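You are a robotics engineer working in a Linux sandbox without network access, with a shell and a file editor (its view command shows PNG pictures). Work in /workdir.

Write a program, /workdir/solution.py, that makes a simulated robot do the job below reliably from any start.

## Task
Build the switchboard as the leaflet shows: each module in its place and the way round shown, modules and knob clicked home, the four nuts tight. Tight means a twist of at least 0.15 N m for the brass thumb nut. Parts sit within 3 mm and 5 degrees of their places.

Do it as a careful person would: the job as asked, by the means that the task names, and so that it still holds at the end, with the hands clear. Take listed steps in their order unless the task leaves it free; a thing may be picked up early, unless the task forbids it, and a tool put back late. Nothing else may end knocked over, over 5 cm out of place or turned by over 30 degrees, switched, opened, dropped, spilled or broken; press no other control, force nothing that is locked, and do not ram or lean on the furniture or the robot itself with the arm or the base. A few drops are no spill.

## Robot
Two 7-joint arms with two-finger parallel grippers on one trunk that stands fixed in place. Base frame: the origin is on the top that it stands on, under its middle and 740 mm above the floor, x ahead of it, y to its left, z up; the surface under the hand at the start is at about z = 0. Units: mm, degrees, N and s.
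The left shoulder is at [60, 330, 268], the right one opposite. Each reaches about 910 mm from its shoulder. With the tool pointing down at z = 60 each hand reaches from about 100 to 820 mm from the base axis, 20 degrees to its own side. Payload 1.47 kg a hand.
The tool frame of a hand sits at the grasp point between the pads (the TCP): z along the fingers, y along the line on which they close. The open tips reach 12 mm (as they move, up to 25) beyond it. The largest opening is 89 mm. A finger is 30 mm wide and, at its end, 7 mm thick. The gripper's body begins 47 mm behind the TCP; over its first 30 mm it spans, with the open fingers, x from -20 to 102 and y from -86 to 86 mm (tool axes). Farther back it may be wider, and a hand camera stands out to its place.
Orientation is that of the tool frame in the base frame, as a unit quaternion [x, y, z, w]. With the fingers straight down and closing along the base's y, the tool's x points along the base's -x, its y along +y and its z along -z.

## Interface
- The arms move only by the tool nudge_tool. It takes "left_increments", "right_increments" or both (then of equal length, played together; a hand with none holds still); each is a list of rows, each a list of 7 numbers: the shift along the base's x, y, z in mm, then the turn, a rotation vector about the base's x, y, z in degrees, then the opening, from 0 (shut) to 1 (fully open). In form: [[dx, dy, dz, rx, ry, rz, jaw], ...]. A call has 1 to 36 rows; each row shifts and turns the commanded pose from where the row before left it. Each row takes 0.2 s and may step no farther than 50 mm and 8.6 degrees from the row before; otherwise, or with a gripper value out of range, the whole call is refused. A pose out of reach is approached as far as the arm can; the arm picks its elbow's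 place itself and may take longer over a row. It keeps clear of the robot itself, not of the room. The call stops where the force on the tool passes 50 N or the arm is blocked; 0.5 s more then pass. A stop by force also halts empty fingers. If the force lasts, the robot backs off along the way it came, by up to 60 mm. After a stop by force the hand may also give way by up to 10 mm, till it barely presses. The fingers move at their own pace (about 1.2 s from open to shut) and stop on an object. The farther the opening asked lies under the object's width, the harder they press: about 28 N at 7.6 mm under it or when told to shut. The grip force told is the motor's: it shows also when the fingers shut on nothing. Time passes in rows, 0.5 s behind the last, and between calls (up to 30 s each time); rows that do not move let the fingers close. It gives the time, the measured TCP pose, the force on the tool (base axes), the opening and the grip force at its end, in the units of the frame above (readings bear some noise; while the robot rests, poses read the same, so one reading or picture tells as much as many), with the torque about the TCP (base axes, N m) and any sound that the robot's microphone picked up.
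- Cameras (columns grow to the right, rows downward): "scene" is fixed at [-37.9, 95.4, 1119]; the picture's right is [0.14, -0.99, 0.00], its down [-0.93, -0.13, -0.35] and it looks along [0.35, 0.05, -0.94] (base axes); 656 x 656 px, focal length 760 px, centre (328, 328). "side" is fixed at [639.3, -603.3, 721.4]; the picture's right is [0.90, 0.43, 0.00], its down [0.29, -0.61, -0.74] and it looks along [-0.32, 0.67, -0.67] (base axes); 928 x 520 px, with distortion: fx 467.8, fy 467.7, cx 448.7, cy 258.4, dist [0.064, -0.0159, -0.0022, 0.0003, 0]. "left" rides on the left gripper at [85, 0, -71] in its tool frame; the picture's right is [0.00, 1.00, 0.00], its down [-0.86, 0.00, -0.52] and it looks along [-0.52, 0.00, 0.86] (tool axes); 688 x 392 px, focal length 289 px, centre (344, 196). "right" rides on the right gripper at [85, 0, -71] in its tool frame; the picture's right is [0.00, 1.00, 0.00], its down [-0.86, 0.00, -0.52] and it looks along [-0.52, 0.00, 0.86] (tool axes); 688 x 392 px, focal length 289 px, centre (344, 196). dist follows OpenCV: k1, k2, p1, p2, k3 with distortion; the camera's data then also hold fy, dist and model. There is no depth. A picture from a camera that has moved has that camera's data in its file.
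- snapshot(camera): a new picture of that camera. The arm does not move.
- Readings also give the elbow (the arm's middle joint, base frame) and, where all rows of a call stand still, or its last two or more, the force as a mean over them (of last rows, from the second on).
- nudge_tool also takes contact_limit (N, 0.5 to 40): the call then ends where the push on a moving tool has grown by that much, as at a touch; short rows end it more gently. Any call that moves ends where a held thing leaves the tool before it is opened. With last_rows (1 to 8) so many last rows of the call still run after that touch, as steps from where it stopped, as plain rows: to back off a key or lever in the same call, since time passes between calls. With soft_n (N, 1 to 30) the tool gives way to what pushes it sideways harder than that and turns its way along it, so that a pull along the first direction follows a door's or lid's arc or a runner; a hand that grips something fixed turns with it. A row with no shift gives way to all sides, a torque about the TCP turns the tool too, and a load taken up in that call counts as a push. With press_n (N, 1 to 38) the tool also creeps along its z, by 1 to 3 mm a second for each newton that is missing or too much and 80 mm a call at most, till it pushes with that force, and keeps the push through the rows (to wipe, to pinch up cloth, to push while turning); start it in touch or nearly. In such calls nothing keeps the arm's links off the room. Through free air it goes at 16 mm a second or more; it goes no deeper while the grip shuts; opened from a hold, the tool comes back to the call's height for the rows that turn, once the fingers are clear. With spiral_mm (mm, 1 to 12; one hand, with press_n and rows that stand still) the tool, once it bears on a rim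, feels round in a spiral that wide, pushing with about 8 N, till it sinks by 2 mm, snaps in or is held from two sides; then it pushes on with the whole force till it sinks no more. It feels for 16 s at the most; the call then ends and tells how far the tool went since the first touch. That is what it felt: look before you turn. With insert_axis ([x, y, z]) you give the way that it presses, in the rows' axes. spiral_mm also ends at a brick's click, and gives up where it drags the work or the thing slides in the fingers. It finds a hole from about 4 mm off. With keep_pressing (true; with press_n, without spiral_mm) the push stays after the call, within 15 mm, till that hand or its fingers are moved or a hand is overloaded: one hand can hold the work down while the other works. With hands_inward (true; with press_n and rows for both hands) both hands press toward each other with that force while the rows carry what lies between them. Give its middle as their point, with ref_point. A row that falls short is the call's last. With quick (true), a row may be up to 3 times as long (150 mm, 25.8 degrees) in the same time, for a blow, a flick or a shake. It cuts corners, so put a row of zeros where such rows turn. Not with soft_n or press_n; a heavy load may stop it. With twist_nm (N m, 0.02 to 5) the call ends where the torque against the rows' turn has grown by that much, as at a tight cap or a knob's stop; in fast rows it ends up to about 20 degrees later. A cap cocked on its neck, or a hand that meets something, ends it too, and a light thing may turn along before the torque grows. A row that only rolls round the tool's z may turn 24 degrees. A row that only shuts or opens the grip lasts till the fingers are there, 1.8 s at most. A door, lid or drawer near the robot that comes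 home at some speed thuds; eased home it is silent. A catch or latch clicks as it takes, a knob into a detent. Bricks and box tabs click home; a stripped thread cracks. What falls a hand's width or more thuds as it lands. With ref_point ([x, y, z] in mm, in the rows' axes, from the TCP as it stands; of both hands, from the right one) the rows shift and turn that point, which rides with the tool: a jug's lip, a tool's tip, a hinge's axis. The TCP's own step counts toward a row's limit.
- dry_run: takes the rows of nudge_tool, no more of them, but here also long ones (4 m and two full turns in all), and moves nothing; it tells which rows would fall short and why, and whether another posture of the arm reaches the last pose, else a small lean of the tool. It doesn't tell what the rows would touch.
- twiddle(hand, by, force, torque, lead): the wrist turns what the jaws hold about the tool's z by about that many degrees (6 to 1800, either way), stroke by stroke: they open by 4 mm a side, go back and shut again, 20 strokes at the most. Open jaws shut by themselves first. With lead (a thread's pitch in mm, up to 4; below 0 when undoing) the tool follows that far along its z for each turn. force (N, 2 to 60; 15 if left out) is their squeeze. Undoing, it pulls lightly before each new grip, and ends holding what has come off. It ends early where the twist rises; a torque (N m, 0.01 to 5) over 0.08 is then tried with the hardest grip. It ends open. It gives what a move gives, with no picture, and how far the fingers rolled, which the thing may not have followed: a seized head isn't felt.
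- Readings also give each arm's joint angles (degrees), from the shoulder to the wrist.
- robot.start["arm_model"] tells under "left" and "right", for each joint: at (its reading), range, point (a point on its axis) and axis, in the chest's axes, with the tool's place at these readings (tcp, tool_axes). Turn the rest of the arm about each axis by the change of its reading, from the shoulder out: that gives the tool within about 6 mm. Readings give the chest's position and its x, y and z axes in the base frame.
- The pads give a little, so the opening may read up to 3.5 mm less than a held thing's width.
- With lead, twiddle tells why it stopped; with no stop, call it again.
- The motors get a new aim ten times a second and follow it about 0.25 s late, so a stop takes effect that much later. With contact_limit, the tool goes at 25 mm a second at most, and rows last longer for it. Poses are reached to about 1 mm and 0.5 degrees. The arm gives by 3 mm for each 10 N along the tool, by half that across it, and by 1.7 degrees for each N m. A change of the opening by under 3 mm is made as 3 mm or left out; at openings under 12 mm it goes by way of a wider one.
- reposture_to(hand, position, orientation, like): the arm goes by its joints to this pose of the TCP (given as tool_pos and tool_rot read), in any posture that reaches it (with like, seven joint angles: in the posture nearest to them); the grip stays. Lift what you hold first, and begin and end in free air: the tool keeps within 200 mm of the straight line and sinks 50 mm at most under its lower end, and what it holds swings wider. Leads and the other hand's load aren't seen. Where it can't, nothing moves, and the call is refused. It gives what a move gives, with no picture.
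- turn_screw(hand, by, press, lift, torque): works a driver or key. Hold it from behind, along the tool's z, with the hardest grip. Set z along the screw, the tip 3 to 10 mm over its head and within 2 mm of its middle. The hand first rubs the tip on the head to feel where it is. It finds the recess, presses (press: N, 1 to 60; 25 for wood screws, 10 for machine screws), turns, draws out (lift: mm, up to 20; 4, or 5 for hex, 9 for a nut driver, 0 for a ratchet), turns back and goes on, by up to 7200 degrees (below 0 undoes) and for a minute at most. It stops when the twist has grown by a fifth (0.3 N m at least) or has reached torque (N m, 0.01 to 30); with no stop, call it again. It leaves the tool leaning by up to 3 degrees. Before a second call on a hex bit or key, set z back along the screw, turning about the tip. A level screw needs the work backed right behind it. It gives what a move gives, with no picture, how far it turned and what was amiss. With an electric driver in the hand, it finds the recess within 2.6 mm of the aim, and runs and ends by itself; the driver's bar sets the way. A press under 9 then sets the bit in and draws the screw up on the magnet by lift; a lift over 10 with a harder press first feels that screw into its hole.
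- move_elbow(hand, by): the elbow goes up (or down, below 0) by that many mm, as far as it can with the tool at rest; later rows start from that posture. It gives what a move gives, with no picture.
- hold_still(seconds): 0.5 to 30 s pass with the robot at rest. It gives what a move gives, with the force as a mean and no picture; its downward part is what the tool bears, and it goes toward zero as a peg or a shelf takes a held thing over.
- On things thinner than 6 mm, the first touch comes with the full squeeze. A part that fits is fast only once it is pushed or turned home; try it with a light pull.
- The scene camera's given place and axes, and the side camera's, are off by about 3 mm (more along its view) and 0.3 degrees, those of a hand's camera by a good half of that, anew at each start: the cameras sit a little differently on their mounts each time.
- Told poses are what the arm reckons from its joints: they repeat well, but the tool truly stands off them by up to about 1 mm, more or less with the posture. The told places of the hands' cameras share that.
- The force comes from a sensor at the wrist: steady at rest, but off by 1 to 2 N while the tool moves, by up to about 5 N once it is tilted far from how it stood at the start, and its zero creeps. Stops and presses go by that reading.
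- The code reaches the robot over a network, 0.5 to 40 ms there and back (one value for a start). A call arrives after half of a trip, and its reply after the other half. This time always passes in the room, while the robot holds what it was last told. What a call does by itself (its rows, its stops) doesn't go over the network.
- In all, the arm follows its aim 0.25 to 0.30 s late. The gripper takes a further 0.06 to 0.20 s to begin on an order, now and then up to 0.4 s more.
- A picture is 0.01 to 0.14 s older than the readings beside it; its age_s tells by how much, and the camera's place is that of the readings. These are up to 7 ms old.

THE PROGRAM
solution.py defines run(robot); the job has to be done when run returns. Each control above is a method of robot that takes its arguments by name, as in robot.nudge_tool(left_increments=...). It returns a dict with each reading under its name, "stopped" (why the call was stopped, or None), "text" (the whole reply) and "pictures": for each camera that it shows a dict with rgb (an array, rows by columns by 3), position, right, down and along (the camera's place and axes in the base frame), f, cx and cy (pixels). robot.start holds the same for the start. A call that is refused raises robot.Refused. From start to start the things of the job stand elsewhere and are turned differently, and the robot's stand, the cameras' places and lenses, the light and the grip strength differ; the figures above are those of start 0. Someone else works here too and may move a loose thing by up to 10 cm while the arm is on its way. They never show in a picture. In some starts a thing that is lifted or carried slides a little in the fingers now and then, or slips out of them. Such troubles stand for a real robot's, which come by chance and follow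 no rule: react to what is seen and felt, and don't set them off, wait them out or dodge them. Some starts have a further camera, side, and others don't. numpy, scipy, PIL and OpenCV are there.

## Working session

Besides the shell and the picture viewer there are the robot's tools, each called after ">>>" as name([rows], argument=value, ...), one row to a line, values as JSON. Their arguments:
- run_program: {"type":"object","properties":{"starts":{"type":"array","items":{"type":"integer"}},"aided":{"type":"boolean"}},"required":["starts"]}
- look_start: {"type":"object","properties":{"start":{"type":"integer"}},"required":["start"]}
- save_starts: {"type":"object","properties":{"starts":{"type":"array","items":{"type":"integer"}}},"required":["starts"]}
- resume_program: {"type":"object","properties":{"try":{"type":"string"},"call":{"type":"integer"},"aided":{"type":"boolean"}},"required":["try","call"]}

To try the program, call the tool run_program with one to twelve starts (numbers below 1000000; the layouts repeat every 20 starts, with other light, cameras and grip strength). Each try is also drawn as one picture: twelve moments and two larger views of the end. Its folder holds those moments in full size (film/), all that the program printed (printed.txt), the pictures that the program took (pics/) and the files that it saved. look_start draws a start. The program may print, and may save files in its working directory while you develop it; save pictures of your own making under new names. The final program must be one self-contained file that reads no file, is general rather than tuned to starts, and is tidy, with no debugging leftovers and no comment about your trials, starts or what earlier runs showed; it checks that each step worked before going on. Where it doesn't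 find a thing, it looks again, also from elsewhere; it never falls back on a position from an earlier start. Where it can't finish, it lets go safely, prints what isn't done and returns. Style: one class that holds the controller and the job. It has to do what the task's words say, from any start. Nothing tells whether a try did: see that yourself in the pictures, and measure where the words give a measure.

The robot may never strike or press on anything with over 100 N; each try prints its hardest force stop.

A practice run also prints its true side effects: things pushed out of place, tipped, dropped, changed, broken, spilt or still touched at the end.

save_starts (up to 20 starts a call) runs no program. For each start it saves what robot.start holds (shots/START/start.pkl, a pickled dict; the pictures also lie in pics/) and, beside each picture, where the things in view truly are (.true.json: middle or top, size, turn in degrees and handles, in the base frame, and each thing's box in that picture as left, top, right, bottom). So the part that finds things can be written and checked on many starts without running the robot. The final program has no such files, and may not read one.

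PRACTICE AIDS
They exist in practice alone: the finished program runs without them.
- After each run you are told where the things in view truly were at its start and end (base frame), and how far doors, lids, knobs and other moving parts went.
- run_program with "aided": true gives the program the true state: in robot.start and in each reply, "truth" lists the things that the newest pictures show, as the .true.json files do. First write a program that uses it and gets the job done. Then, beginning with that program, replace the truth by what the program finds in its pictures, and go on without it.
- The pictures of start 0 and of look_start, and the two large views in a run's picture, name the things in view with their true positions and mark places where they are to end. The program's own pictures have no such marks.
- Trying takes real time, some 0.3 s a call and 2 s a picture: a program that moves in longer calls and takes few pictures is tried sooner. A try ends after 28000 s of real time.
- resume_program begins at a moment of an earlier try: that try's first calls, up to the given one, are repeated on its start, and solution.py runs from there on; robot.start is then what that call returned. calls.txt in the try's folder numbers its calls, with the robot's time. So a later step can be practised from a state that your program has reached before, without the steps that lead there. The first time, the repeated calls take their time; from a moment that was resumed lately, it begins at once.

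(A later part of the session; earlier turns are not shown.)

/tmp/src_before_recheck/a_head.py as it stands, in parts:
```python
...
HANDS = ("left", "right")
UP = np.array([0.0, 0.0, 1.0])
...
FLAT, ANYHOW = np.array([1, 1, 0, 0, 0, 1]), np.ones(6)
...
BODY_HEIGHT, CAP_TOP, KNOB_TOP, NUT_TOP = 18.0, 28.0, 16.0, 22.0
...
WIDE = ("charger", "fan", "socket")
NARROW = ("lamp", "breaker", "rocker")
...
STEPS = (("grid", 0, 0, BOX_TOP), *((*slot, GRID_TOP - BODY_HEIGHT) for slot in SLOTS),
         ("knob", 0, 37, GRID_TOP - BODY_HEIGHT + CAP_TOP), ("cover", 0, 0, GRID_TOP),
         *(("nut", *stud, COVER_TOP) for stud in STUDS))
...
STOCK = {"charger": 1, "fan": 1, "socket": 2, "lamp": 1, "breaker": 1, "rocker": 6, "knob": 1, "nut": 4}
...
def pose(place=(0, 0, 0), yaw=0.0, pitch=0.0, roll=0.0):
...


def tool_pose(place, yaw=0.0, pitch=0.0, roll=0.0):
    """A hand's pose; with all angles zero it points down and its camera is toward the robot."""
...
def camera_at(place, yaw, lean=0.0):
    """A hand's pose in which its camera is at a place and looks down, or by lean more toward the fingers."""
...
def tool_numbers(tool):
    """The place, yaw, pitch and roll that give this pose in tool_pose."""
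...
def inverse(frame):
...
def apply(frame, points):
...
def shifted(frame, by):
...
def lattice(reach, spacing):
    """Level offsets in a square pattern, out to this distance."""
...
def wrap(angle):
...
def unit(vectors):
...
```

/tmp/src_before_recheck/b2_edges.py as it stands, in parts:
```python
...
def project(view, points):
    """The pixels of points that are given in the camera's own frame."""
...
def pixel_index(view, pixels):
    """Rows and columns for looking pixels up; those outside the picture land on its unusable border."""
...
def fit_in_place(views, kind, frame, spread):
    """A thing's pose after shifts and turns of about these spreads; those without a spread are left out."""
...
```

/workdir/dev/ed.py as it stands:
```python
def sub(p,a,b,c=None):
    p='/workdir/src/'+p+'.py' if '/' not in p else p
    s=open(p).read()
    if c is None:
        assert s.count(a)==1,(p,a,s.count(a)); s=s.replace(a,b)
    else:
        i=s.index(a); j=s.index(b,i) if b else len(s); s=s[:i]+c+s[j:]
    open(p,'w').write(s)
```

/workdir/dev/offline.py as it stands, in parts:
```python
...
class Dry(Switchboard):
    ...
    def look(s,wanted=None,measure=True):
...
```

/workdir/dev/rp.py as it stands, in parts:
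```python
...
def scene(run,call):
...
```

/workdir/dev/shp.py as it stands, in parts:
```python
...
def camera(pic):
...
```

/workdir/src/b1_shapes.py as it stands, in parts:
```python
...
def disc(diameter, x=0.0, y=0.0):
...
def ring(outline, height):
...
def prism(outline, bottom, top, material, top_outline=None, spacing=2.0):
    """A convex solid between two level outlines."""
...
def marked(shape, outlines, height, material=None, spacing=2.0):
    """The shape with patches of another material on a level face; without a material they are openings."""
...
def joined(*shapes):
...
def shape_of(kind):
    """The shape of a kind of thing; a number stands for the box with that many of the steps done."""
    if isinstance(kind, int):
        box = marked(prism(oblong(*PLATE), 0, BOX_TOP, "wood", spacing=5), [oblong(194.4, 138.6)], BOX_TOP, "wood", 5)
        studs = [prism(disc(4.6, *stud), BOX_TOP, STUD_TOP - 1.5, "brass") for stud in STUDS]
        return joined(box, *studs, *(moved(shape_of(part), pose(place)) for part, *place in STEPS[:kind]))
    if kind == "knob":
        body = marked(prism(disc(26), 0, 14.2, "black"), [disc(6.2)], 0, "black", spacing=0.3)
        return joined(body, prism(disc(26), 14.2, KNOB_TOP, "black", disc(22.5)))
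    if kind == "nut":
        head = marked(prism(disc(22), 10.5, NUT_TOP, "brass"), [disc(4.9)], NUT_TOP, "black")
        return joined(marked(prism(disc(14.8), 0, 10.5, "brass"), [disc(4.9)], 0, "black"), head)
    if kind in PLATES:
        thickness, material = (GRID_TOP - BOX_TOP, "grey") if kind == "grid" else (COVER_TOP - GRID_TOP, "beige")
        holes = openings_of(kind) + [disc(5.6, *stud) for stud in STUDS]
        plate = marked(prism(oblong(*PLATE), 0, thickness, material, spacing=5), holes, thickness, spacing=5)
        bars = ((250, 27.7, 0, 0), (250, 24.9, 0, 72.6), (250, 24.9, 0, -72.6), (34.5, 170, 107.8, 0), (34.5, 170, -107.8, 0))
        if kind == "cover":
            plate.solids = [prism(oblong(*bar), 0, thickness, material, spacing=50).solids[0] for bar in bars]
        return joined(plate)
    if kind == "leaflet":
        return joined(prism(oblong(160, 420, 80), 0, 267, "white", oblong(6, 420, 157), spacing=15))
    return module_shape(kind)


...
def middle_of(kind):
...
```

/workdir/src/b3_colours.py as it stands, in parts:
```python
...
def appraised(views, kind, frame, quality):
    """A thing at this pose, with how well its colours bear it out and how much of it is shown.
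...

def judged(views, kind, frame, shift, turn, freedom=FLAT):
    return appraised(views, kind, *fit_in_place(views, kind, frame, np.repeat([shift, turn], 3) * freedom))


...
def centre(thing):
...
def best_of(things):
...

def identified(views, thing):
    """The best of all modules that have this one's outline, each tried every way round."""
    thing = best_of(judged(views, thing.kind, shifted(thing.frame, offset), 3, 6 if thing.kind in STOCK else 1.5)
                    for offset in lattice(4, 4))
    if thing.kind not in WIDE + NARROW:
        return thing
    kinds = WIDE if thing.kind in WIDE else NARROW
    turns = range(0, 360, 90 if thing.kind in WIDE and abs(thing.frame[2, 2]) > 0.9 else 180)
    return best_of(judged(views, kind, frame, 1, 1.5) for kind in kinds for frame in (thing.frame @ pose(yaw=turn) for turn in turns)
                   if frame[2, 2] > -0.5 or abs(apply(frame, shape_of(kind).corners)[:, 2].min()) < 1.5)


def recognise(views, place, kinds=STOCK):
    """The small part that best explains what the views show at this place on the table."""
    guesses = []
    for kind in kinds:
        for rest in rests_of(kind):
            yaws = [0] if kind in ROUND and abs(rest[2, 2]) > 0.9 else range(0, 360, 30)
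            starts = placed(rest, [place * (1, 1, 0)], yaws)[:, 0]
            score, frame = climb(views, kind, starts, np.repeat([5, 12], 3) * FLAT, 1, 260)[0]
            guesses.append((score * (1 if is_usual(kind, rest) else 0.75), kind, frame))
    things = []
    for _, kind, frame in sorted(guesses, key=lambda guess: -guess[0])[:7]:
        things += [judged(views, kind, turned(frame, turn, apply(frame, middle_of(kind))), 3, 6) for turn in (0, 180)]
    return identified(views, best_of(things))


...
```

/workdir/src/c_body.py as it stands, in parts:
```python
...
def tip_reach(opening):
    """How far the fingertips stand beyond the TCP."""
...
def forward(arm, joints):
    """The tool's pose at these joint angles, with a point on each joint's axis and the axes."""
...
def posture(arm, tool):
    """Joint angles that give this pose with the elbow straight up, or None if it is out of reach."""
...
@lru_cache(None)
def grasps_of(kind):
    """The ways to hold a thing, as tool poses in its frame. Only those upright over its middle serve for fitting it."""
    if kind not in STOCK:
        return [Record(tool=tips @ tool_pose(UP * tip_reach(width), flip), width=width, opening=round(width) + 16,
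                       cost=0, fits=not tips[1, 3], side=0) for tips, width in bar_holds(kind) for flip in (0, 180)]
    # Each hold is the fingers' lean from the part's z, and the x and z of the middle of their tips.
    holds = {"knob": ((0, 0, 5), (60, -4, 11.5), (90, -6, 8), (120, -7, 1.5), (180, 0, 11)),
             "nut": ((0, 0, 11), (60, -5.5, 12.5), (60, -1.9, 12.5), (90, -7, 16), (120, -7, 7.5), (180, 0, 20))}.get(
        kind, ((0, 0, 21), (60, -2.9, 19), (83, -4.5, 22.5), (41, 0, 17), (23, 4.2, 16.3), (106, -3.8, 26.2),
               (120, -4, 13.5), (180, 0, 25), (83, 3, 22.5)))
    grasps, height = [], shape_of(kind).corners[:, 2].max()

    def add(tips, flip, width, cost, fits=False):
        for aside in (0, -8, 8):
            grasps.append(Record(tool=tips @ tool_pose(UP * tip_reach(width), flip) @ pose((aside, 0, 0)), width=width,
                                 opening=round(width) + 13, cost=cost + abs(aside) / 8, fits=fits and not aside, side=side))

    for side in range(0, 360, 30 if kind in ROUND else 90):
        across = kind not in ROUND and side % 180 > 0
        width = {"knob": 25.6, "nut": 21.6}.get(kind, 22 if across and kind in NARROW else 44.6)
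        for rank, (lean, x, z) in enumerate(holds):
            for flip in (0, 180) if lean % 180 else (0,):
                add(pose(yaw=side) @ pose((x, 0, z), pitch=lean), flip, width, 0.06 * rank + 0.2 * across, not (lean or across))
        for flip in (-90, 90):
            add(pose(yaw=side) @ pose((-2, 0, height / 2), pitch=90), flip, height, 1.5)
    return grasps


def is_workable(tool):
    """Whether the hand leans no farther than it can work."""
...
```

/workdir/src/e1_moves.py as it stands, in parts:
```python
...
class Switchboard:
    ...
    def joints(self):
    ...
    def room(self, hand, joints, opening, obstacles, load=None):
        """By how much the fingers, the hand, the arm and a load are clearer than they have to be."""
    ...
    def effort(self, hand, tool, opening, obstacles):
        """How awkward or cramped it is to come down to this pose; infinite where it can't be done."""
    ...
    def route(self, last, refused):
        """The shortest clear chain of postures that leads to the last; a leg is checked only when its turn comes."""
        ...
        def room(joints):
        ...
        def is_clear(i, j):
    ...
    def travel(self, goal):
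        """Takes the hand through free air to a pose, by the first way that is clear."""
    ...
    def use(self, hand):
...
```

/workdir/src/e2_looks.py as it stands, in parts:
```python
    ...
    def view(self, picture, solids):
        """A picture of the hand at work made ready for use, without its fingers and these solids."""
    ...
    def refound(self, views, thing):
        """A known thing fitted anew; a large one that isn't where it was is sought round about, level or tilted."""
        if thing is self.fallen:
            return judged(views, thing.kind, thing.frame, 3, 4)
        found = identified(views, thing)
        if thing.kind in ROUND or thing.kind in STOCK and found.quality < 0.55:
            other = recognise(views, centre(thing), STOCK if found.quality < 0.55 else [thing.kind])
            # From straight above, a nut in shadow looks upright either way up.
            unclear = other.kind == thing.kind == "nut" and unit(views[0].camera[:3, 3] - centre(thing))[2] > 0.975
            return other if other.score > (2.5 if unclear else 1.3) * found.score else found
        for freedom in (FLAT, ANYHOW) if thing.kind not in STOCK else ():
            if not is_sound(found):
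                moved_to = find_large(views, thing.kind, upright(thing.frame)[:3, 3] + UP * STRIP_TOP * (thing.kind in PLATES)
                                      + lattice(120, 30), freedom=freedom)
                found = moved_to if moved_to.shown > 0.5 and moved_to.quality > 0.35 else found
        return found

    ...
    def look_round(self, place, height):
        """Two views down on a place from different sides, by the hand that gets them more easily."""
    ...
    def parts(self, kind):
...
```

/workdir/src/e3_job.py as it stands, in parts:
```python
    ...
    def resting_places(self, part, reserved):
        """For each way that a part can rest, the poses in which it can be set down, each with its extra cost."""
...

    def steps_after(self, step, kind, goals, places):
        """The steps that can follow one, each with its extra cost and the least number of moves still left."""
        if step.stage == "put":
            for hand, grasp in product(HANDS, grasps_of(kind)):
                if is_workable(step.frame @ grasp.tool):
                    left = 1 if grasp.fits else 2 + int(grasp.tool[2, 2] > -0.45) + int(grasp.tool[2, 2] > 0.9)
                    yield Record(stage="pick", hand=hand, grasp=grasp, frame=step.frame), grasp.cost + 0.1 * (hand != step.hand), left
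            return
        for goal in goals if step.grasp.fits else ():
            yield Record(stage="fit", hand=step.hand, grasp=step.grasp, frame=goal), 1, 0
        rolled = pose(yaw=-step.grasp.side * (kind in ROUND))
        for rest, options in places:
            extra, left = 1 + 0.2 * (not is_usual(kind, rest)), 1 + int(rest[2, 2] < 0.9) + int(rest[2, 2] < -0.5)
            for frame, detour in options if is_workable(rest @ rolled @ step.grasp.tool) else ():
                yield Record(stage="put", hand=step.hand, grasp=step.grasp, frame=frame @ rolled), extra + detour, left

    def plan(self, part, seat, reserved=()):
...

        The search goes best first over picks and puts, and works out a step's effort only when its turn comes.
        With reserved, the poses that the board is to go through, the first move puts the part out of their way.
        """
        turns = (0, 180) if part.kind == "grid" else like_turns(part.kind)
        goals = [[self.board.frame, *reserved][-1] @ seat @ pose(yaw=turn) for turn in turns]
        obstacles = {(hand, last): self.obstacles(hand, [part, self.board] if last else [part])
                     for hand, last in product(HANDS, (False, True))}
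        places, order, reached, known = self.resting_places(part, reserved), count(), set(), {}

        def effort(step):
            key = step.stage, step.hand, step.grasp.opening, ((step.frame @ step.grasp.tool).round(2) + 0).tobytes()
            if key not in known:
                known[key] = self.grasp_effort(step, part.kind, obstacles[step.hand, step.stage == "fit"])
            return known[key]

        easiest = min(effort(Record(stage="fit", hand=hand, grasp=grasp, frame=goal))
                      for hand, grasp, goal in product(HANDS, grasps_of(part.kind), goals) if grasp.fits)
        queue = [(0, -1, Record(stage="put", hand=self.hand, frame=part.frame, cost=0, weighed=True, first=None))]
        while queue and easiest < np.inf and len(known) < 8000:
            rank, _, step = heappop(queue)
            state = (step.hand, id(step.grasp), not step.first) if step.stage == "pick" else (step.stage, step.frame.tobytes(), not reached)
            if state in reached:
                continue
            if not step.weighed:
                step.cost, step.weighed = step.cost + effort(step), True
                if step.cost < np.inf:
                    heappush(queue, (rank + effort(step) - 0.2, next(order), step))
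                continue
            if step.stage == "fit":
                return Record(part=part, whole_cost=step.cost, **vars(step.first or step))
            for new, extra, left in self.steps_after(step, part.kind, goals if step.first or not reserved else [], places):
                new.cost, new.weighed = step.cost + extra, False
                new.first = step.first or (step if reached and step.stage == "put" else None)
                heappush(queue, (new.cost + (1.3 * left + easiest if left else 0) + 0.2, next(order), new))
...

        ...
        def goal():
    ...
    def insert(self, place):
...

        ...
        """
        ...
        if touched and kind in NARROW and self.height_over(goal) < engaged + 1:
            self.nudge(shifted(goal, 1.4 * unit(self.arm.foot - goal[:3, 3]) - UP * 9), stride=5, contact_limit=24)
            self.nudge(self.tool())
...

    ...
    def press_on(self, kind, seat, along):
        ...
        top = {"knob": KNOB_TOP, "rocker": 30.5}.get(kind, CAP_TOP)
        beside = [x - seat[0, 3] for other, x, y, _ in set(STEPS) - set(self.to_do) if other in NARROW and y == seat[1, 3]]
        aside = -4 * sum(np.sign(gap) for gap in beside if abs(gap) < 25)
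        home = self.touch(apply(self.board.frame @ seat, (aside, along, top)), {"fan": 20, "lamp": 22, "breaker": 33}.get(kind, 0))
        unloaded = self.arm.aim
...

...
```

```bash
cd /workdir/dev; cp -r ../src /tmp/src_before_ctx; python - <<'EOF'
from ed import sub
sub('b1_shapes','''        body = marked(prism(disc(26), 0, 14.2, "black"), [disc(6.2)], 0, "black", spacing=0.3)
        return joined(body, prism(disc(26), 14.2, KNOB_TOP, "black", disc(22.5)))''',
'''        return joined(prism(disc(26), 0, 14.2, "black"), prism(disc(26), 14.2, KNOB_TOP, "black", disc(22.5)))''')
sub('b3_colours','''def judged(views, kind, frame, shift, turn, freedom=FLAT):
    return appraised(views, kind, *fit_in_place(views, kind, frame, np.repeat([shift, turn], 3) * freedom))
''','''def knob_as_seen(view, frame):
    """A knob's pose, turned end for end if need be: its bore shows as a dark spot, while its top is plain."""
    seen = inverse(view.camera) @ frame
    facing = unit(inverse(seen)[:3, 3] - middle_of("knob"))[2]
    rings = (project(view, apply(seen, ring(disc(size), KNOB_TOP * (facing > 0)))) for size in (3, 14))
    spot, around = (np.percentile(view.rgb[pixel_index(view, pixels)].mean(1), 20) + 4 for pixels in rings)
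    return frame @ pose(UP * KNOB_TOP, roll=180) if abs(facing) > 0.3 and (spot < 0.77 * around) == (facing > 0) else frame


def judged(views, kind, frame, shift, turn, freedom=FLAT):
    frame, quality = fit_in_place(views, kind, frame, np.repeat([shift, turn], 3) * freedom)
    return appraised(views, kind, knob_as_seen(views[0], frame) if kind == "knob" else frame, quality)
''')
sub('b3_colours','def identified(views, thing):','def recognise','''def identified(views, thing, loyalty=1.0):
    """The best of all modules that have this one's outline, each tried every way round.

    While its face is turned away, another kind or way round has to score better by the factor loyalty.
    """
    thing = best_of(judged(views, thing.kind, shifted(thing.frame, offset), 3, 6 if thing.kind in STOCK else 1.5)
                    for offset in lattice(4, 4))
    if thing.kind not in WIDE + NARROW:
        return thing
    kinds = WIDE if thing.kind in WIDE else NARROW
    turns = range(0, 360, 90 if thing.kind in WIDE and abs(thing.frame[2, 2]) > 0.9 else 180)
    best = best_of(judged(views, kind, frame, 1, 1.5) for kind in kinds for frame in (thing.frame @ pose(yaw=turn) for turn in turns)
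                   if frame[2, 2] > -0.5 or abs(apply(frame, shape_of(kind).corners)[:, 2].min()) < 1.5)
    faceless = unit(views[0].camera[:3, 3] - centre(thing)) @ thing.frame[:3, 2] < 0.4
    return thing if faceless and best.score < loyalty * thing.score else best


''')
sub('e2_looks','        found = identified(views, thing)\n','        found = identified(views, thing, 1.3)\n')
sub('c_body','''def grasps_of(kind):
    """The ways to hold a thing, as tool poses in its frame. Only those upright over its middle serve for fitting it."""''',
'''def grasps_of(kind, free_side=0):
    """The ways to hold a thing, as tool poses in its frame.

    Only upright ones serve for fitting it: best toward the side on which it will have no neighbour, else over its middle.
    """''')
sub('c_body','''        for aside in (0, -8, 8):
            grasps.append(Record(tool=tips @ tool_pose(UP * tip_reach(width), flip) @ pose((aside, 0, 0)), width=width,
                                 opening=round(width) + 13, cost=cost + abs(aside) / 8, fits=fits and not aside, side=side))
''','''        for aside in (0, -8, 8):
            tool = tips @ tool_pose(UP * tip_reach(width), flip) @ pose((aside, 0, 0))
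            off = abs(round(tool[0, 3]) / 8 - free_side) if fits and free_side else abs(aside) / 8
            grasps.append(Record(tool=tool, width=width, opening=round(width) + 13, cost=cost + off,
                                 fits=fits and not (aside and off), side=side))
''')
sub('e3_job','''    def steps_after(self, step, kind, goals, places):''','''    def free_side(self, seat, among, within):
        """Which way along the row a seat has none of these modules fitted close beside it: 0 for both ways or neither."""
        gaps = [x - seat[0, 3] for kind, x, y, _ in set(STEPS) - set(self.to_do) if kind in among and y == seat[1, 3]]
        return -sum(np.sign(gap) for gap in gaps if abs(gap) < within)

    def steps_after(self, step, kind, grasps, goals, places):''')
sub('e3_job','''            for hand, grasp in product(HANDS, grasps_of(kind)):
                if is_workable(step''','''            for hand, grasp in product(HANDS, grasps):
                if is_workable(step''')
sub('e3_job','''        places, order, reached, known = self.resting_places(part, reserved), count(), set(), {}
''','''        grasps = grasps_of(part.kind, self.free_side(seat, WIDE + NARROW, 35) if part.kind in NARROW else 0)
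        places, order, reached, known = self.resting_places(part, reserved), count(), set(), {}
''')
sub('e3_job','''product(HANDS, grasps_of(part.kind), goals) if grasp.fits)''','''product(HANDS, grasps, goals) if grasp.fits)''')
sub('e3_job','''self.steps_after(step, part.kind, goals if''','''self.steps_after(step, part.kind, grasps, goals if''')
sub('e3_job','''        beside = [x - seat[0, 3] for other, x, y, _ in set(STEPS) - set(self.to_do) if other in NARROW and y == seat[1, 3]]
        aside = -4 * sum(np.sign(gap) for gap in beside if abs(gap) < 25)
''','''        aside = 4 * self.free_side(seat, NARROW, 25)
''')
sub('e3_job','''1.4 * unit(self.arm.foot - goal[:3, 3]) - UP * 9), stride=5, contact_limit=24)''','''3 * unit(self.arm.foot - goal[:3, 3]) - UP * 15), stride=5, contact_limit=30)''')
s=open('/workdir/src/a_head.py').read().rstrip('\n')+'\n'; open('/workdir/src/a_head.py','w').write(s)
EOF
head -c 200 ../src/b1_shapes.py | cat -A | head -4; cat offline.py; python t33.py 030_start4 2>&1 | head -40
```

```text
$
$
# ---------------------------------------------------------------- shapes$
$
from sol import *
import json
from multiprocessing import Pool
cv2.setNumThreads(1)
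def truth_of(n):
    seen={}
    for f in glob.glob(f'/workdir/shots/{n}/pics/*.true.json'):
        for t in json.load(open(f))['things']: seen[t['name'],tuple(t['centre'])]=t
    return [true_frame(t) for t in seen.values()]
class Fake:
    class Refused(Exception): pass
    def __init__(s,n): s.start=pickle.load(open(f'/workdir/shots/{n}/start.pkl','rb'))
class Dry(Switchboard):
    swings=0
    def put(s,T,q=None):
        q=posture(s.arm,T) if q is None else q
        s.readings=dict(s.readings); h=s.hand
        s.readings[h+'_tool_pos']=T[:3,3]; s.readings[h+'_tool_rot']=Rotation.from_matrix(T[:3,:3]).as_quat(); s.readings[h+'_joint angles']=q; s.readings['stopped']=None
    def command(s,control,**k):
        if control=='reposture_to': s.swings+=1; q=np.array(k['like']); s.put(forward(s.arm,q)[0],q)
        else: s.put(s.arm.aim)
        s.readings[s.hand+'_width']=s.arm.opening or s.want
        return ''
    def look(s,wanted=None,measure=True):
        for t in s.loose+[s.board]: t.seen_from=100
    def take_hold(s,m):
        s.want=m.grasp.width; s.m=m
        s.out.append(f"{str(m.part.kind)[:3]}{m.hand[0].upper()}{'' if m.stage=='fit' else '~'}{m.whole_cost:.1f}" if m.part is not s.board else f'BOX{m.hand[0]}{m.cost:.1f}'); return super().take_hold(m)
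    def slide_board(s,c):
        d=difference(s.board.frame,c[-1]); s.out.append(f'[{norm(d[:3]):.0f}/{d[5]:.0f}]'); return super().slide_board(c)
    def do_step(s,*a):
        try: return super().do_step(*a)
        except RuntimeError: s.out.append('!'); raise
    def follow_board(s): pass
    def lift_out(s,p): s.out.append(f'LIFT {p.kind} {p.frame[:2,3].round()} {p.frame[2,2]:.1f}'); pinch,shift=s.way_out(p); p.frame=shifted(p.frame,shift)
    def click_home(s,kind,seat): s.arm.opening=0; s.rise(30); return True
    lay_flat=screw_down=click_home
    def height_over(s,g): return 0
    def survey(s,h):
        n=s.n; rng=np.random.default_rng(n+s.seed)
        for hand,T in s.lookouts(300): s.use(hand); s.travel(T)
        th=[Record(kind=0 if k=='box' else k,frame=T,quality=1,seen_from=300) for k,T in truth_of(n)]
        s.board=[t for t in th if t.kind==0][0]; s.loose=[t for t in th if t.kind!=0]; s.stands=[t.frame for t in s.loose if t.kind in PLATES]
        s.leaflet=Record(frame=pose((567,s.table[:,1].mean()+rng.uniform(-15,15),0)))
        while sum(t.kind=='nut' for t in s.loose)<4:
            p=np.array([rng.uniform(330,520),s.table[:,1].mean()+rng.uniform(-400,400),10])
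            if clearance(p[None],s.obstacles('left'),60)>40: s.loose.append(Record(kind='nut',frame=pose(p*[1,1,0]),quality=1,seen_from=300))
        return True
def one(n):
    import io,contextlib
    d=Dry(Fake(n)); d.n=n; d.seed=0; d.out=[]; t=time.time(); b=io.StringIO()
    with contextlib.redirect_stdout(b):
        try: d.build()
        except Exception as e:
            import traceback; print(traceback.format_exc()[-200:])
    return f"{n} t{time.time()-t:.0f} sw{d.swings} {' '.join(d.out)} {sorted(set(b.getvalue().splitlines())) if '!' in d.out else b.getvalue().strip()}"
if __name__=='__main__':
    for r in Pool(2).imap(one,list(map(int,sys.argv[1:])) or range(20)): print(r,flush=True)
start4 1 char r 7:-0 d 0.3 -0.2 | 1.2 at 26
start4 2 fan r 7:-0 d -0.2 -0.6 | 1.2 at 19
start4 3 sock r 7:0 d 0.2 -0.0 | 1.3 at 27
start4 4 sock l 7:0 d -0.2 -0.2 | 1.4 at 22
start4 5 lamp r 14:1 5:-1 5:-2 d 0.4 0.2 | 4.8 at 22
start4 6 brea l 13:-0 6:1 6:1 d -0.0 -0.4 | 5.2 at 17
start4 7 rock r 12:-3 7:2 7:0 d -0.5 -0.3 | 6.5 at 14
start4 8 rock l 16:0 6:2 6:0 d 0.4 0.1 | 6.3 at 18
start4 9 rock r 14:0 6:-1 6:0 d -0.4 -0.1 | 5.7 at 25
start4 10 rock r 13:-0 6:1 6:-2 d -0.1 0.4 | 5.4 at 22
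start4 11 rock r 14:1 5:2 6:1 d -0.9 -0.2 | 5.6 at 24
start4 12 rock l 11:-3 5:0 5:0 d -0.2 0.4 | 5.9 at 12
```

```bash
cd /workdir/runs; for f in 0{2[0-9],30}_start*/log.txt; do grep -n -E "force.* [0-9]{2,3} N|N\b.*stop|stopped" $f | grep -E " ([6-9][0-9]|[1-9][0-9]{2})(\.[0-9])? N" | head -3 | sed "s#^#$f:#" | cut -c1-260; done | head -30
```

```text
023_start0/log.txt:918:  #732 946s nudge l 376.8 282.9 84.9 66.8 0.0 -0.7 F 0.5 -0.2 1.1 T 0.04 0.03 -0.01 w 0.0 g 23.1  stopped in row 1 (left hand): the force on the tool passed its limit at 65 N (the readings are from after the stop); the commanded pose is 
023_start3/log.txt:824:  #644 834s nudge r 200.8 -18.5 82.6 165.7 0.1 -0.4 F -0.8 -1.6 3.0 T 0.02 0.02 0.00 w 0.0 g 22.6  stopped in row 1 (right hand): the force on the tool passed its limit at 67 N (the readings are from after the stop); the commanded pose i
029_start14/log.txt:3579:  #1806 5660s nudge l 278.4 216.8 82.5 -106.8 -0.3 0.9 F 0.0 -0.8 3.4 T 0.26 0.25 0.03 w 0.0 g 21.2  stopped in row 1 (left hand): the force on the tool passed its limit at 78 N (the readings are from after the stop); the commanded pos
029_start23/log.txt:549:  #422 560s nudge r 212.1 -118.2 82.0 156.1 -0.2 -0.4 F 0.1 -0.3 1.6 T 0.03 0.02 -0.01 w 49.6 g 1.2  stopped in row 1 (right hand): the force on the tool passed its limit at 372 N (the readings are from after the stop); the commanded po
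030_start4/log.txt:1747:  #1096 2206s repos l 254.5 427.1 173.8 -106.6 -13.0 -0.2 F -15.8 -33.3 18.1 T 3.89 -1.39 1.04 w 26.0 g 27.7  stopped (left hand): the force on the tool passed its limit at 76 N (the readings are from after the stop); the commanded pose
030_start4/log.txt:2094:  #1314 2844s repos l 252.8 427.8 174.5 -111.8 -15.1 -0.5 F -3.4 -4.6 -0.5 T 0.42 -0.32 0.01 w 26.0 g 28.0  stopped (left hand): the force on the tool passed its limit at 94 N (the readings are from after the stop); the commanded pose i
```

```bash
cd /workdir/runs; sed -n 530,553p 029_start23/log.txt | cut -c1-330; echo; sed -n 1735,1752p 030_start4/log.txt | cut -c1-250; echo; grep -l thud 02[2-5]_start*/log.txt
```

```text
  #407 540s nudge r 540.6 -424.9 45.1 -90.2 0.2 -0.0 F 0.0 -0.1 0.9 T 0.00 0.00 -0.01 w 58.0 g 0.1 {'contact_limit': 6}   
  #408 542s nudge r 540.6 -424.8 45.2 -90.2 0.2 -0.0 F -0.2 -0.2 1.1 T 0.02 -0.02 -0.01 w 44.8 g 26.6    
  #409 543s nudge r 540.2 -424.6 125.5 -90.2 0.2 -0.0 F -0.1 -0.3 0.5 T 0.04 -0.03 -0.02 w 44.8 g 27.3    
  #410 548s repos r 214.3 -118.2 124.3 155.7 -0.0 0.0 F 0.1 -0.1 0.7 T 0.00 0.01 -0.01 w 44.8 g 26.9    
  #411 snapshot
    8 at 260.8 -99.6 0.0 156.0 -0.0 0.0 q 0.57 m 0.91 from 207 err 1.8 -0.6 -0.8 yaw 0.0 tilt 0
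    grip 1.8 -0.9 0.5 0.1 0.2 -0.1 part z 1.8 -0.9 44.9 err 1.3 -0.1 0.3 yaw -0.3 tilt 0
  #412 550s nudge r 213.1 -119.8 126.0 155.7 -0.0 0.0 F 0.0 -0.1 0.7 T 0.00 0.00 -0.01 w 44.8 g 27.9    
  #413 553s nudge r 213.6 -119.0 86.4 155.7 -0.0 0.0 F -0.6 0.1 2.0 T 0.00 -0.01 -0.01 w 44.8 g 27.2 {'contact_limit': 3.5} stopped in row 12 (right hand): the force on the tool changed by as much as was asked; the commanded pose now lies on the row's line, as far along as the tool got  
  #414 snapshot
    8 at 260.9 -99.4 0.0 156.0 -0.0 0.0 q 0.57 m 0.90 from 172 err 1.9 -0.4 -0.8 yaw -0.0 tilt 0
    close: m 0.9 seen
  #415 554s nudge r 213.3 -119.4 86.0 155.7 0.1 -0.1 F -0.1 -0.2 4.3 T -0.06 0.00 -0.01 w 44.8 g 27.3    
  #416 555s nudge r 213.3 -119.3 85.5 155.8 -0.0 0.0 F -0.4 -0.5 5.2 T 0.00 0.01 -0.01 w 44.8 g 27.0    
  #417 556s nudge r 213.6 -119.1 84.7 155.8 0.0 0.1 F -1.1 -1.1 7.6 T -0.03 0.02 -0.01 w 44.8 g 27.3    
  #418 556s nudge r 213.5 -119.2 84.7 155.7 0.1 -0.1 F -0.1 -0.5 8.4 T 0.00 0.02 -0.02 w 44.8 g 27.7    
  #419 557s nudge r 213.5 -119.2 84.2 155.8 0.1 -0.1 F -0.7 -1.3 10.5 T -0.03 0.01 0.00 w 44.8 g 26.7    
  #420 558s nudge r 213.3 -119.7 79.9 155.8 0.1 -0.1 F 0.6 0.5 5.5 T 0.02 -0.01 -0.01 w 44.8 g 27.1    
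  #421 559s nudge r 212.5 -120.6 79.9 155.8 -0.0 0.0 F 0.2 0.5 1.7 T 0.03 -0.03 0.00 w 44.8 g 27.4    
  #422 560s nudge r 212.1 -118.2 82.0 156.1 -0.2 -0.4 F 0.1 -0.3 1.6 T 0.03 0.02 -0.01 w 49.6 g 1.2  stopped in row 1 (right hand): the force on the tool passed its limit at 372 N (the readings are from after the stop); the commanded pose is now the measured one pop, pop, pop, thud, thud, thud 
  #423 561s nudge r 212.0 -117.7 106.2 156.0 -0.3 -0.6 F -0.1 -0.3 0.8 T 0.02 -0.02 -0.01 w 54.0 g 0.0    
  #424 562s nudge r 212.5 -115.9 111.2 156.1 -0.3 -0.8 F -3.3 -1.5 12.2 T -0.06 0.10 0.01 w 10.8 g 27.4    
  #425 563s nudge r 214.1 -115.3 111.8 156.3 -0.7 -0.6 F -12.5 -0.9 23.6 T 0.03 0.43 0.01 w 10.8 g 28.3    
  #426 564s nudge r 213.9 -115.5 111.7 156.3 -0.6 -0.6 F -0.6 -0.5 1.9 T 0.00 0.06 -0.01 w 10.8 g 27.5 {'contact_limit': 3} stopped in row 2 (right hand): the force on the tool changed by as much as was asked; the commanded pose now lies on the row's line, as far along as the tool got  

    nut at 485.7 -293.7 7.0 -140.0 -71.2 0.0 q 0.47 m 0.69 from 296 no truth
    nut at 544.4 -375.0 0.0 4.0 -0.0 0.0 q 0.49 m 0.92 from 306 no truth
    nut at 339.5 -248.7 0.0 -9.3 -0.0 0.0 q 0.62 m 0.73 from 381 no truth
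  #1089 2190s repos r 599.8 -417.1 329.8 -90.1 31.2 -0.2 F 0.0 0.1 -0.2 T 0.02 0.02 0.02 w 0.0 g 22.8    
  #1090 2192s repos r 599.8 -416.8 174.8 -89.8 31.3 -0.0 F 0.0 -0.2 -0.3 T 0.06 0.05 0.03 w 0.0 g 23.0    
  #1091 snapshot
    nut at 499.8 -281.8 0.0 -12.7 -0.0 0.0 q 0.56 m 0.90 from 313 no truth
  inspect knob 200 386 0
  #1092 2198s repos r 209.6 -530.0 450.0 126.8 0.1 -0.3 F 0.2 0.0 0.4 T 0.02 0.06 0.03 w 0.0 g 22.6    
  #1093 2202s repos l 295.9 386.4 175.0 0.2 30.9 0.2 F -0.3 0.3 0.2 T -0.06 -0.08 0.03 w 26.0 g 27.7    
  #1094 snapshot
  #1095 reposture_to REFUSED it found no way there; nothing moved
  #1096 2206s repos l 254.5 427.1 173.8 -106.6 -13.0 -0.2 F -15.8 -33.3 18.1 T 3.89 -1.39 1.04 w 26.0 g 27.7  stopped (left hand): the force on the tool passed its limit at 76 N (the readings are from after the stop); the commanded pose is now the me
  inspect knob 400 386 0
  #1097 2208s repos l 331.8 318.0 175.1 -134.9 31.0 0.0 F -0.2 0.6 0.7 T -0.12 0.03 -0.04 w 26.0 g 27.4    
  #1098 snapshot
  #1099 2212s repos l 467.7 318.4 175.4 -45.1 31.3 0.1 F 0.0 0.3 0.5 T -0.09 -0.04 0.02 w 26.0 g 28.1    
  #1100 snapshot

023_start7/log.txt
025_start19/log.txt
```

```bash
cd /workdir/dev; grep -E "^table" ../runs/030_start4/log.txt; grep -E "^ *(109[3-7])\b" ../runs/030_start4/calls.txt | cut -c1-400; cat > t38.py <<'EOF'
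import sys; sys.argv=['x']
from rp import *
s,pic=scene('030_start4',1094)
s.setbacks=getattr(s,'setbacks',0)
print(s.hand,s.joints(),s.table,s.arm.opening,s.setbacks)
place=np.array([200,386,0]); height=280; options=[]
for hand in HANDS:
    obstacles=s.obstacles(hand)
    tools={yaw: camera_at(apply(pose((*place[:2], height), yaw), (60, 0, 0)), yaw) for yaw in range(s.setbacks % 3 * 15, 360, 45)}
    costs={yaw: s.effort(hand, tool, s.arms[hand].opening, obstacles) for yaw, tool in tools.items()}
    options += [(costs[a] + costs[b] + 0.3 * (hand != s.hand) - abs(wrap(a - b)) / 900, hand, tools[a], tools[b]) for a, b in product(tools, tools) if abs(wrap(a - b)) >= 90]
_,hand,a,b=min(options,key=lambda o:o[0]); print(tool_numbers(a),tool_numbers(b))
last=posture(s.arm,b); print(last); r=s.route(last,[]); print(r)
for q in np.linspace(s.joints(),r[0],21): print(tool_numbers(forward(s.arm,q)[0]).round(),round(s.room(s.hand,q,s.arm.opening,s.obstacles(s.hand)),1))
EOF
python t38.py
```

```text
table 345.2 -706.9 788.9 536.4
1093 2235.1 s snapshot
1094 2241.3 s reposture_to
1095 2241.4 s snapshot
1096 2245.8 s reposture_to
1097 2248.5 s reposture_to
left [-10.7 -14.1   1.7 140.3  -4.3  84.4 172.5] [[ 345.19 -706.85]
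 [ 788.87  536.42]] 8 12
[296.16 386.   175.32   0.    31.07   0.  ] [200.   482.16 175.32  90.    31.07   0.  ]
[ -63.14  -25.65   -0.    150.43   13.59   83.68 -158.06]
[array([ -63.14,  -25.65,   -0.  ,  150.43,   13.59,   83.68, -158.06])]
[296. 386. 175.   0.  31.   0.] 13.0
[292. 393. 175. -16.  29. -10.] 13.0
[287. 400. 174. -31.  24. -19.] 13.0
[282. 406. 174. -44.  17. -25.] 13.0
[277. 412. 174. -56.   9. -29.] 7.0
[272. 418. 174. -67.   0. -30.] -9.2
[267. 423. 174. -79.  -9. -29.] -18.7
[263. 429. 174. -91. -17. -25.] -26.1
[ 258.  434.  174. -104.  -24.  -19.] -42.3
[ 253.  439.  174. -119.  -28.  -10.] -59.2
[ 248.  443.  174. -135.  -30.   -0.] -72.0
[ 243.  448.  174. -151.  -28.   10.] -80.6
[ 238.  452.  174. -166.  -24.   19.] -85.5
[ 233.  456.  174. -179.  -17.   25.] -87.1
[228. 460. 174. 169.  -9.  29.] -103.6
[224. 464. 174. 158.   0.  30.] -106.7
[219. 468. 175. 146.   9.  29.] -106.7
[214. 472. 175. 134.  17.  25.] -106.9
[209. 475. 175. 121.  24.  19.] -106.8
[205. 479. 175. 106.  29.  10.] -106.9
[200. 482. 175.  90.  31.  -0.] -106.6
```

```bash
cd /workdir/runs; for r in 023_start7 025_start19; do n=$(grep -n thud $r/log.txt | head -1 | cut -d: -f1); echo $r; sed -n "$((n-14)),$((n+2))p" $r/log.txt | sed -E 's/stopped in row.*as far along as the tool got/TOUCH/' | cut -c1-260; done; grep -h -o -E "\b(pop|thud|crack|click|snap)\b" 02[2-9]_start*/log.txt 030_start*/log.txt | sort | uniq -c; grep -l -E "\bpop\b" 0*/log.txt
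```

```text
023_start7
  #436 snapshot
    9 at 276.4 123.2 0.0 43.1 -0.0 0.0 q 0.52 m 0.84 from 304 err 4.4 0.2 -0.8 yaw 0.1 tilt 0
    nut at 524.3 64.7 0.0 170.6 -0.0 0.0 q 0.84 m 0.97 from 198 no truth
    rocker at 460.1 -3.0 0.0 -120.2 -0.0 0.0 q 0.68 m 0.81 from 216 err 1.1 -1.0 -0.0 yaw -0.2 tilt 0
  #437 626s nudge l 460.3 -2.9 84.3 -120.4 0.1 -0.1 F 0.1 -0.4 0.2 T 0.07 0.03 -0.01 w 58.1 g 0.0    
  #438 628s nudge l 459.7 -3.3 44.3 -120.4 0.1 -0.1 F 0.1 0.0 -0.1 T 0.01 0.02 -0.01 w 58.1 g 0.1 {'contact_limit': 6}   
  #439 630s nudge l 459.6 -3.2 44.3 -120.4 0.1 -0.1 F 0.1 0.0 0.3 T 0.01 0.01 -0.01 w 44.9 g 27.9    
  #440 631s nudge l 459.4 -2.6 124.7 -120.4 0.1 -0.1 F 0.2 0.0 -0.9 T 0.01 0.04 -0.01 w 44.9 g 27.6    
  #441 636s repos l 292.2 189.1 124.2 43.2 -0.0 0.1 F 0.2 -0.3 -0.5 T 0.07 0.03 -0.01 w 44.9 g 28.0    
  #442 snapshot
    9 at 273.0 125.8 0.0 43.1 -0.0 0.0 q 0.58 m 0.89 from 201 err 1.0 2.8 -0.8 yaw 0.1 tilt 0
    rocker at 460.2 305.3 9.0 42.9 -83.7 0.0 q 0.76 m 0.82 from 345 err 1.5 1.5 -0.3 yaw -1.1 tilt 83
    grip -1.0 0.5 -0.2 -0.1 0.1 0.1 part z -1.0 0.5 44.2 err 0.6 1.2 -0.0 yaw 0.0 tilt 0
  #443 637s nudge l 288.7 190.0 124.0 43.2 -0.0 0.1 F 0.1 -0.3 -0.6 T 0.06 0.02 -0.01 w 44.9 g 27.4    
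  #444 639s nudge l 292.6 187.7 118.8 43.4 0.3 -0.5 F 0.3 0.1 -0.5 T 0.00 0.04 -0.01 w 46.4 g 27.9 {'contact_limit': 3.5} TOUCH thud 
  #445 639s nudge l 291.7 188.5 116.8 43.4 0.3 -0.4 F 0.0 0.2 -0.6 T -0.02 0.00 -0.02 w 46.4 g 27.8    
  #446 640s nudge l 291.8 188.3 115.8 43.4 0.3 -0.4 F 0.1 -0.2 -0.6 T 0.05 0.03 -0.01 w 46.4 g 27.3    
025_start19
    rocker at 459.0 -227.5 0.0 119.8 -0.0 0.0 q 0.62 m 0.87 from 210 err -1.0 0.5 -0.0 yaw -0.2 tilt 0
  #679 989s nudge r 458.4 -227.5 84.2 120.1 -0.1 0.2 F -0.2 0.4 0.5 T -0.08 -0.04 -0.03 w 58.0 g 0.0    
  #680 991s nudge r 459.0 -226.9 45.0 120.1 -0.1 0.1 F -0.3 0.4 0.1 T -0.06 -0.06 -0.04 w 58.0 g 0.0 {'contact_limit': 6}   
  #681 993s nudge r 458.9 -226.9 45.0 119.7 -0.1 0.1 F -0.3 0.4 0.6 T -0.08 -0.07 -0.03 w 44.7 g 27.4    
  #682 994s nudge r 458.3 -227.9 125.2 119.7 -0.1 0.1 F -0.1 0.4 0.0 T -0.07 -0.04 -0.04 w 44.7 g 27.5    
  #683 999s repos r 331.6 -170.4 124.5 -27.1 0.1 -0.1 F -0.5 0.4 0.1 T -0.07 -0.08 -0.03 w 44.7 g 27.0    
  #684 snapshot
    12 at 278.3 -102.2 0.0 -26.8 -0.0 0.0 q 0.54 m 0.93 from 197 err -0.7 -0.2 -0.8 yaw -179.8 tilt 0
    cover at 211.7 -388.4 14.0 92.0 -0.0 0.0 q 0.88 m 0.93 from 316 err -0.3 0.6 -0.5 yaw -180.0 tilt 0
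    grip 1.8 -0.0 0.6 0.1 0.3 -0.2 part z 1.8 -0.0 45.0 err 0.0 0.3 0.4 yaw 0.1 tilt 0
  #685 1001s nudge r 333.5 -171.4 125.3 -27.1 -0.4 0.1 F 0.0 0.4 -0.1 T -0.07 -0.02 -0.04 w 44.7 g 26.9    
  #686 1004s nudge r 331.0 -171.1 86.9 -26.9 -0.2 -0.7 F -3.2 4.8 -2.4 T 0.22 0.25 -0.10 w 34.8 g 0.0 {'contact_limit': 3.5} TOUCH pop, pop, pop, pop 
  #687 snapshot
    close: m 0.23 UNSEEN
  #688 1011s nudge r 332.4 -170.9 87.0 -27.1 -0.6 0.0 F 0.2 0.1 0.4 T -0.02 0.01 -0.02 w 0.0 g 22.5   thud, thud, thud 
SETBACK RuntimeError('the rocker slipped out of the fingers')
  #689 1012s nudge r 334.1 -171.0 136.6 -27.0 -0.8 0.9 F -0.4 0.5 -0.3 T -0.08 -0.08 -0.03 w 0.0 g 23.0    
      1 click
      7 pop
    404 snap
     25 thud
025_start19/log.txt
029_start23/log.txt
```

```bash
cd /workdir/dev; python - <<'EOF'
from ed import sub
sub('e2_looks','    def look_round(self','    def parts(self','''    def look_round(self, place, height):
        """Two views down on a place from different sides, by the hand that gets them more easily.

        Where there is no room for them, they are taken from nearer to the table's middle.
        """
        inward, options = unit(np.subtract((430, self.table[:, 1].mean()), place[:2])), []
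        for back, hand in product((0, 70, 140), HANDS):
            obstacles, over = self.obstacles(hand), (*(place[:2] + back * inward), height)
            tools = {yaw: camera_at(apply(pose(over, yaw), (60, 0, 0)), yaw) for yaw in range(self.setbacks % 3 * 15, 360, 45)}
            costs = {yaw: self.effort(hand, tool, self.arms[hand].opening, obstacles) for yaw, tool in tools.items()}
            options += [(costs[a] + costs[b] + back / 35 + 0.3 * (hand != self.hand) - abs(wrap(a - b)) / 900, hand, tools[a], tools[b])
                        for a, b in product(tools, tools) if abs(wrap(a - b)) >= 90]
        cost, hand, *tools = min(options, key=lambda option: option[0])
        if cost == np.inf:
            raise RuntimeError("there is no room to look from")
        self.use(hand)
        for tool in tools:
            self.travel(tool)
            yield self.look()

''')
sub('e1_moves','''        stops = [self.joints(), last]
        if is_clear(0, 1):
''','''        stops = [self.joints(), last]
        if room(last) < -4:
            return []
        if is_clear(0, 1):
''')
sub('e3_job','if touched and kind in NARROW and self','if kind in NARROW and self')
EOF
grep -n "min(.*key=\|min((" ../src/e*.py | cut -c1-220; (OMP_NUM_THREADS=1 timeout 560 python offline.py | sed -E 's/ [a-z]{3}[LR]1\.[0-4]//g; s/ [a-z]{3}[LR]~2\.[0-7]/ ~/g' | cut -c1-260)
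```

```text
../src/e2_looks.py:199:        cost, hand, *tools = min(options, key=lambda option: option[0])
../src/e3_job.py:114:        return min(moves, key=lambda move: move.whole_cost, default=None)
../src/e3_job.py:194:        self.slide(min(options, key=lambda option: option.cost), course)
../src/e3_job.py:355:        step = min(steps, key=lambda step: self.grasp_effort(step, kind, self.obstacles(step.hand, [self.board])))
0 t28 sw82 [43/-27] ~ [43/-27] ~ [43/-27] BOXl0.0 griL1.7 ~ breL~2.9 breL1.6 rocR1.6 ~ ~ rocL~2.8 rocL1.6 ~ rocL~3.5 ~ nutL1.7 The switchboard is built.
1 t55 sw83 [94/45] rocL~3.3 [94/45] rocL~4.5 [94/45] BOXl0.0 griL1.8 lamL~5.8 lamL~3.0 breL~3.6 breL1.5 ~ ~ ~ ~ rocL~4.1 ~ The switchboard is built.
2 t18 sw86 [58/-18] ~ [58/-18] ~ [58/-18] BOXl0.1 griL1.8 socL1.7 socL1.7 lamL~3.3 ~ ~ ~ ~ ~ ~ ~ rocL1.6 rocL~3.6 ~ The switchboard is built.
3 t18 sw81 [56/27] ~ [56/27] BOXr0.0 ~ ~ ~ ~ ~ ~ ~ rocL~3.9 ~ covR~3.2 nutR1.8 The switchboard is built.
4 t13 sw79 [33/18] BOXr0.0 ~ ~ breL~3.4 ~ ~ ~ ~ ~ ~ ~ covR1.8 The switchboard is built.
5 t23 sw82 [58/-27] rocL~3.3 [58/-27] knoL~2.9 [58/-27] BOXl0.0 griL1.6 fanL1.6 ~ breL~4.7 ~ rocL1.5 ~ ~ rocL~2.8 rocL1.6 ~ rocL~3.2 ~ knoL1.5 nutL1.7 The switchboard is built.
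6 t24 sw83 [97/-9] ~ [97/-9] ~ [97/-9] BOXl0.0 griL1.6 lamL~3.6 ~ breL~2.9 breL1.7 ~ ~ ~ rocL~3.7 ~ rocL~4.5 ~ nutL1.8 The switchboard is built.
7 t19 sw83 [75/-9] ~ [75/-9] BOXr0.0 griL~4.0 griL2.2 socL1.8 socL1.6 ~ ~ ~ ~ ~ ~ rocR~3.4 rocR~3.7 ~ nutL1.8 The switchboard is built.
8 t45 sw88 [86/36] rocL~4.9 [86/36] ~ [86/36] BOXl0.0 griL1.9 ~ lamL~3.7 ~ ~ ~ rocL~2.8 ~ rocL~3.4 ~ rocL~4.2 rocL~3.0 rocL1.6 The switchboard is built.
9 t21 sw74 [8/27] BOXr0.0 ~ breL~3.2 ~ ~ ~ ~ rocL~3.5 rocL~3.4 ~ nutL1.6 The switchboard is built.
10 t23 sw88 [80/-36] ~ [80/-36] ~ [80/-36] BOXr0.0 griL1.8 ~ socL1.9 ~ ~ ~ ~ rocL~3.4 ~ rocR~3.5 rocR~3.6 ~ nutL1.5 The switchboard is built.
11 t12 sw77 [24/-18] ~ [24/-18] BOXl0.0 griL1.8 chaL1.5 socL1.6 lamR~2.8 breL~3.7 ~ ~ ~ rocL~3.2 ~ rocL~4.0 rocL~2.9 rocL1.6 LIFT rocker [613. -40.] 0.1 ~ nutL1.8 The switchboard is built.
12 t20 sw81 [72/45] rocL~3.3 [72/45] ~ [72/45] BOXl0.0 griL1.8 ~ breL~2.8 breL1.6 rocL1.7 ~ ~ rocL~3.0 rocL1.5 rocL~3.2 ~ rocL~3.2 ~ knoL1.6 The switchboard is built.
13 t13 sw82 [51/-18] ~ [51/-18] BOXr0.0 griL2.2 socL~2.9 socL1.6 ~ breL~3.3 ~ ~ ~ ~ rocL~2.8 rocL1.6 rocL~4.0 rocL~2.9 rocL1.5 nutL1.6 nutL1.8 The switchboard is built.
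14 t12 sw86 [56/-27] ~ [56/-27] BOXl0.0 griL1.6 ~ breL~4.0 ~ breL1.5 ~ rocL~2.8 ~ rocL~2.8 rocL1.6 ~ rocL~3.3 ~ nutL1.7 The switchboard is built.
15 t14 sw77 [107/-36] ~ [107/-36] ~ [107/-36] BOXr0.0 griL1.6 ~ ~ breL1.6 ~ ~ ~ rocR~3.9 ~ The switchboard is built.
16 t16 sw80 [25/-27] ~ [25/-27] BOXl0.0 griL2.0 socL1.7 socL1.6 ~ breL~4.3 ~ ~ ~ ~ rocL~3.8 ~ rocL1.6 rocL~4.0 rocL~2.8 nutL1.6 nutL1.7 The switchboard is built.
17 t27 sw82 [43/-27] ~ [43/-27] BOXr0.0 griL2.0 breL~2.9 breL1.6 ~ ~ ~ rocL~3.0 rocL1.6 rocL~3.4 rocL~3.7 ~ The switchboard is built.
18 t20 sw87 [72/-27] ~ [72/-27] ~ [72/-27] ~ [72/-27] BOXr0.0 griL2.1 socL1.7 socL1.7 ~ ~ ~ ~ rocL~2.8 ~ rocL~3.9 rocL~2.9 rocL1.6 rocL~3.8 ~ rocL1.6 nutL1.8 The switchboard is built.
19 t18 sw86 [68/-27] rocR~4.7 [68/-27] BOXr0.0 fanL1.6 ~ ~ ~ ~ ~ rocR1.6 rocR~3.2 rocR1.6 rocR~3.2 ~ rocR~3.4 ~ covR~4.1 covR2.1 The switchboard is built.
```

```bash
cd /workdir/dev; sed "s#/workdir/src/#/tmp/src_before_ctx/#" sol.py > sol_old.py; sed 's/from sol import/from sol_old import/' offline.py > /tmp/off_old.py; PYTHONPATH=. OMP_NUM_THREADS=1 python /tmp/off_old.py 11 | cut -c1-600; OMP_NUM_THREADS=1 python offline.py 11 | cut -c1-600; rm sol_old.py; grep -E "^    (leaflet|rocker)" ../runs/030_start11/log.txt | head -7
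```

```text
11 t25 sw77 [24/-18] nutL~2.3 [24/-18] BOXl0.0 griL1.8 chaL1.5 fanL1.0 socL1.6 socL1.3 lamR~2.8 lamR1.0 breL~3.7 breL1.0 rocL~2.5 rocL1.0 rocL~2.6 rocL1.0 rocL~2.1 rocL1.0 rocL~3.2 rocL~2.2 rocL1.0 rocL~4.0 rocL~2.9 rocL1.6 LIFT rocker [613. -40.] 0.1 rocL~2.3 rocL1.2 knoL1.0 covL1.1 nutL1.0 nutL1.2 nutL1.0 nutL1.8 The switchboard is built.
    leaflet at 564.5 229.9 0.0 -2.3 -0.0 0.0 q 0.47 m 0.69 from 312 no truth
    rocker at 464.0 674.2 9.0 -79.4 -83.7 0.0 q 0.56 m 0.90 from 300 err 1.1 1.8 -0.3 yaw 0.6 tilt 83
    rocker at 491.7 412.3 9.0 122.6 -83.7 0.0 q 0.73 m 0.77 from 354 err 2.2 1.9 -0.3 yaw -0.4 tilt 83
    rocker at 291.3 712.8 9.0 -36.5 -83.7 0.0 q 0.75 m 0.86 from 339 err 0.6 2.3 -0.3 yaw -0.5 tilt 83
    rocker at 422.0 -148.9 9.0 -93.6 -83.7 0.0 q 0.73 m 0.88 from 302 err -0.0 1.9 -0.3 yaw -0.6 tilt 83
    rocker at 535.0 -149.3 9.0 6.3 -83.7 0.0 q 0.74 m 0.92 from 297 err 0.2 1.9 -0.3 yaw 0.3 tilt 83
    rocker at 613.1 -37.0 9.0 -5.8 -83.7 0.0 q 0.69 m 0.85 from 349 err 0.3 2.6 -0.3 yaw 0.2 tilt 83Traceback (most recent call last):
  File "/tmp/off_old.py", line 1, in <module>
    from sol_old import *
  File "/workdir/dev/sol_old.py", line 2, in <module>
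    exec(''.join(open(f).read() for f in sorted(glob.glob('/tmp/src_before_ctx/*.py'))))
    ~~~~^^^^^^^^^^^^^^^^^^^^^^^^^^^^^^^^^^^^^^^^^^^^^^^^^^^^^^^^^^^^^^^^^^^^^^^^^^^^^^^^
  File "<string>", line 12, in <module>
ModuleNotFoundError: No module named 'cv2'
```

```bash
cd /workdir/dev; sed "s#/workdir/src/#/tmp/src_before_ctx/#" sol.py > sol_old.py; PYTHONPATH=.:$PYTHONPATH OMP_NUM_THREADS=1 python /tmp/off_old.py 11 | cut -c200-600; rm sol_old.py; ls -d ../runs/*start11; grep -h -E "move .* from 6[0-9][0-9] -[0-9]{1,2} " ../runs/*start11/log.txt | head
```

```text
ocL~4.0 rocL~2.9 rocL1.6 LIFT rocker [613. -40.] 0.1 rocL~2.4 rocL1.2 knoL1.0 covL1.1 nutL1.0 nutL1.2 nutL1.0 nutL1.8 The switchboard is built.
../runs/023_start11
../runs/030_start11
```

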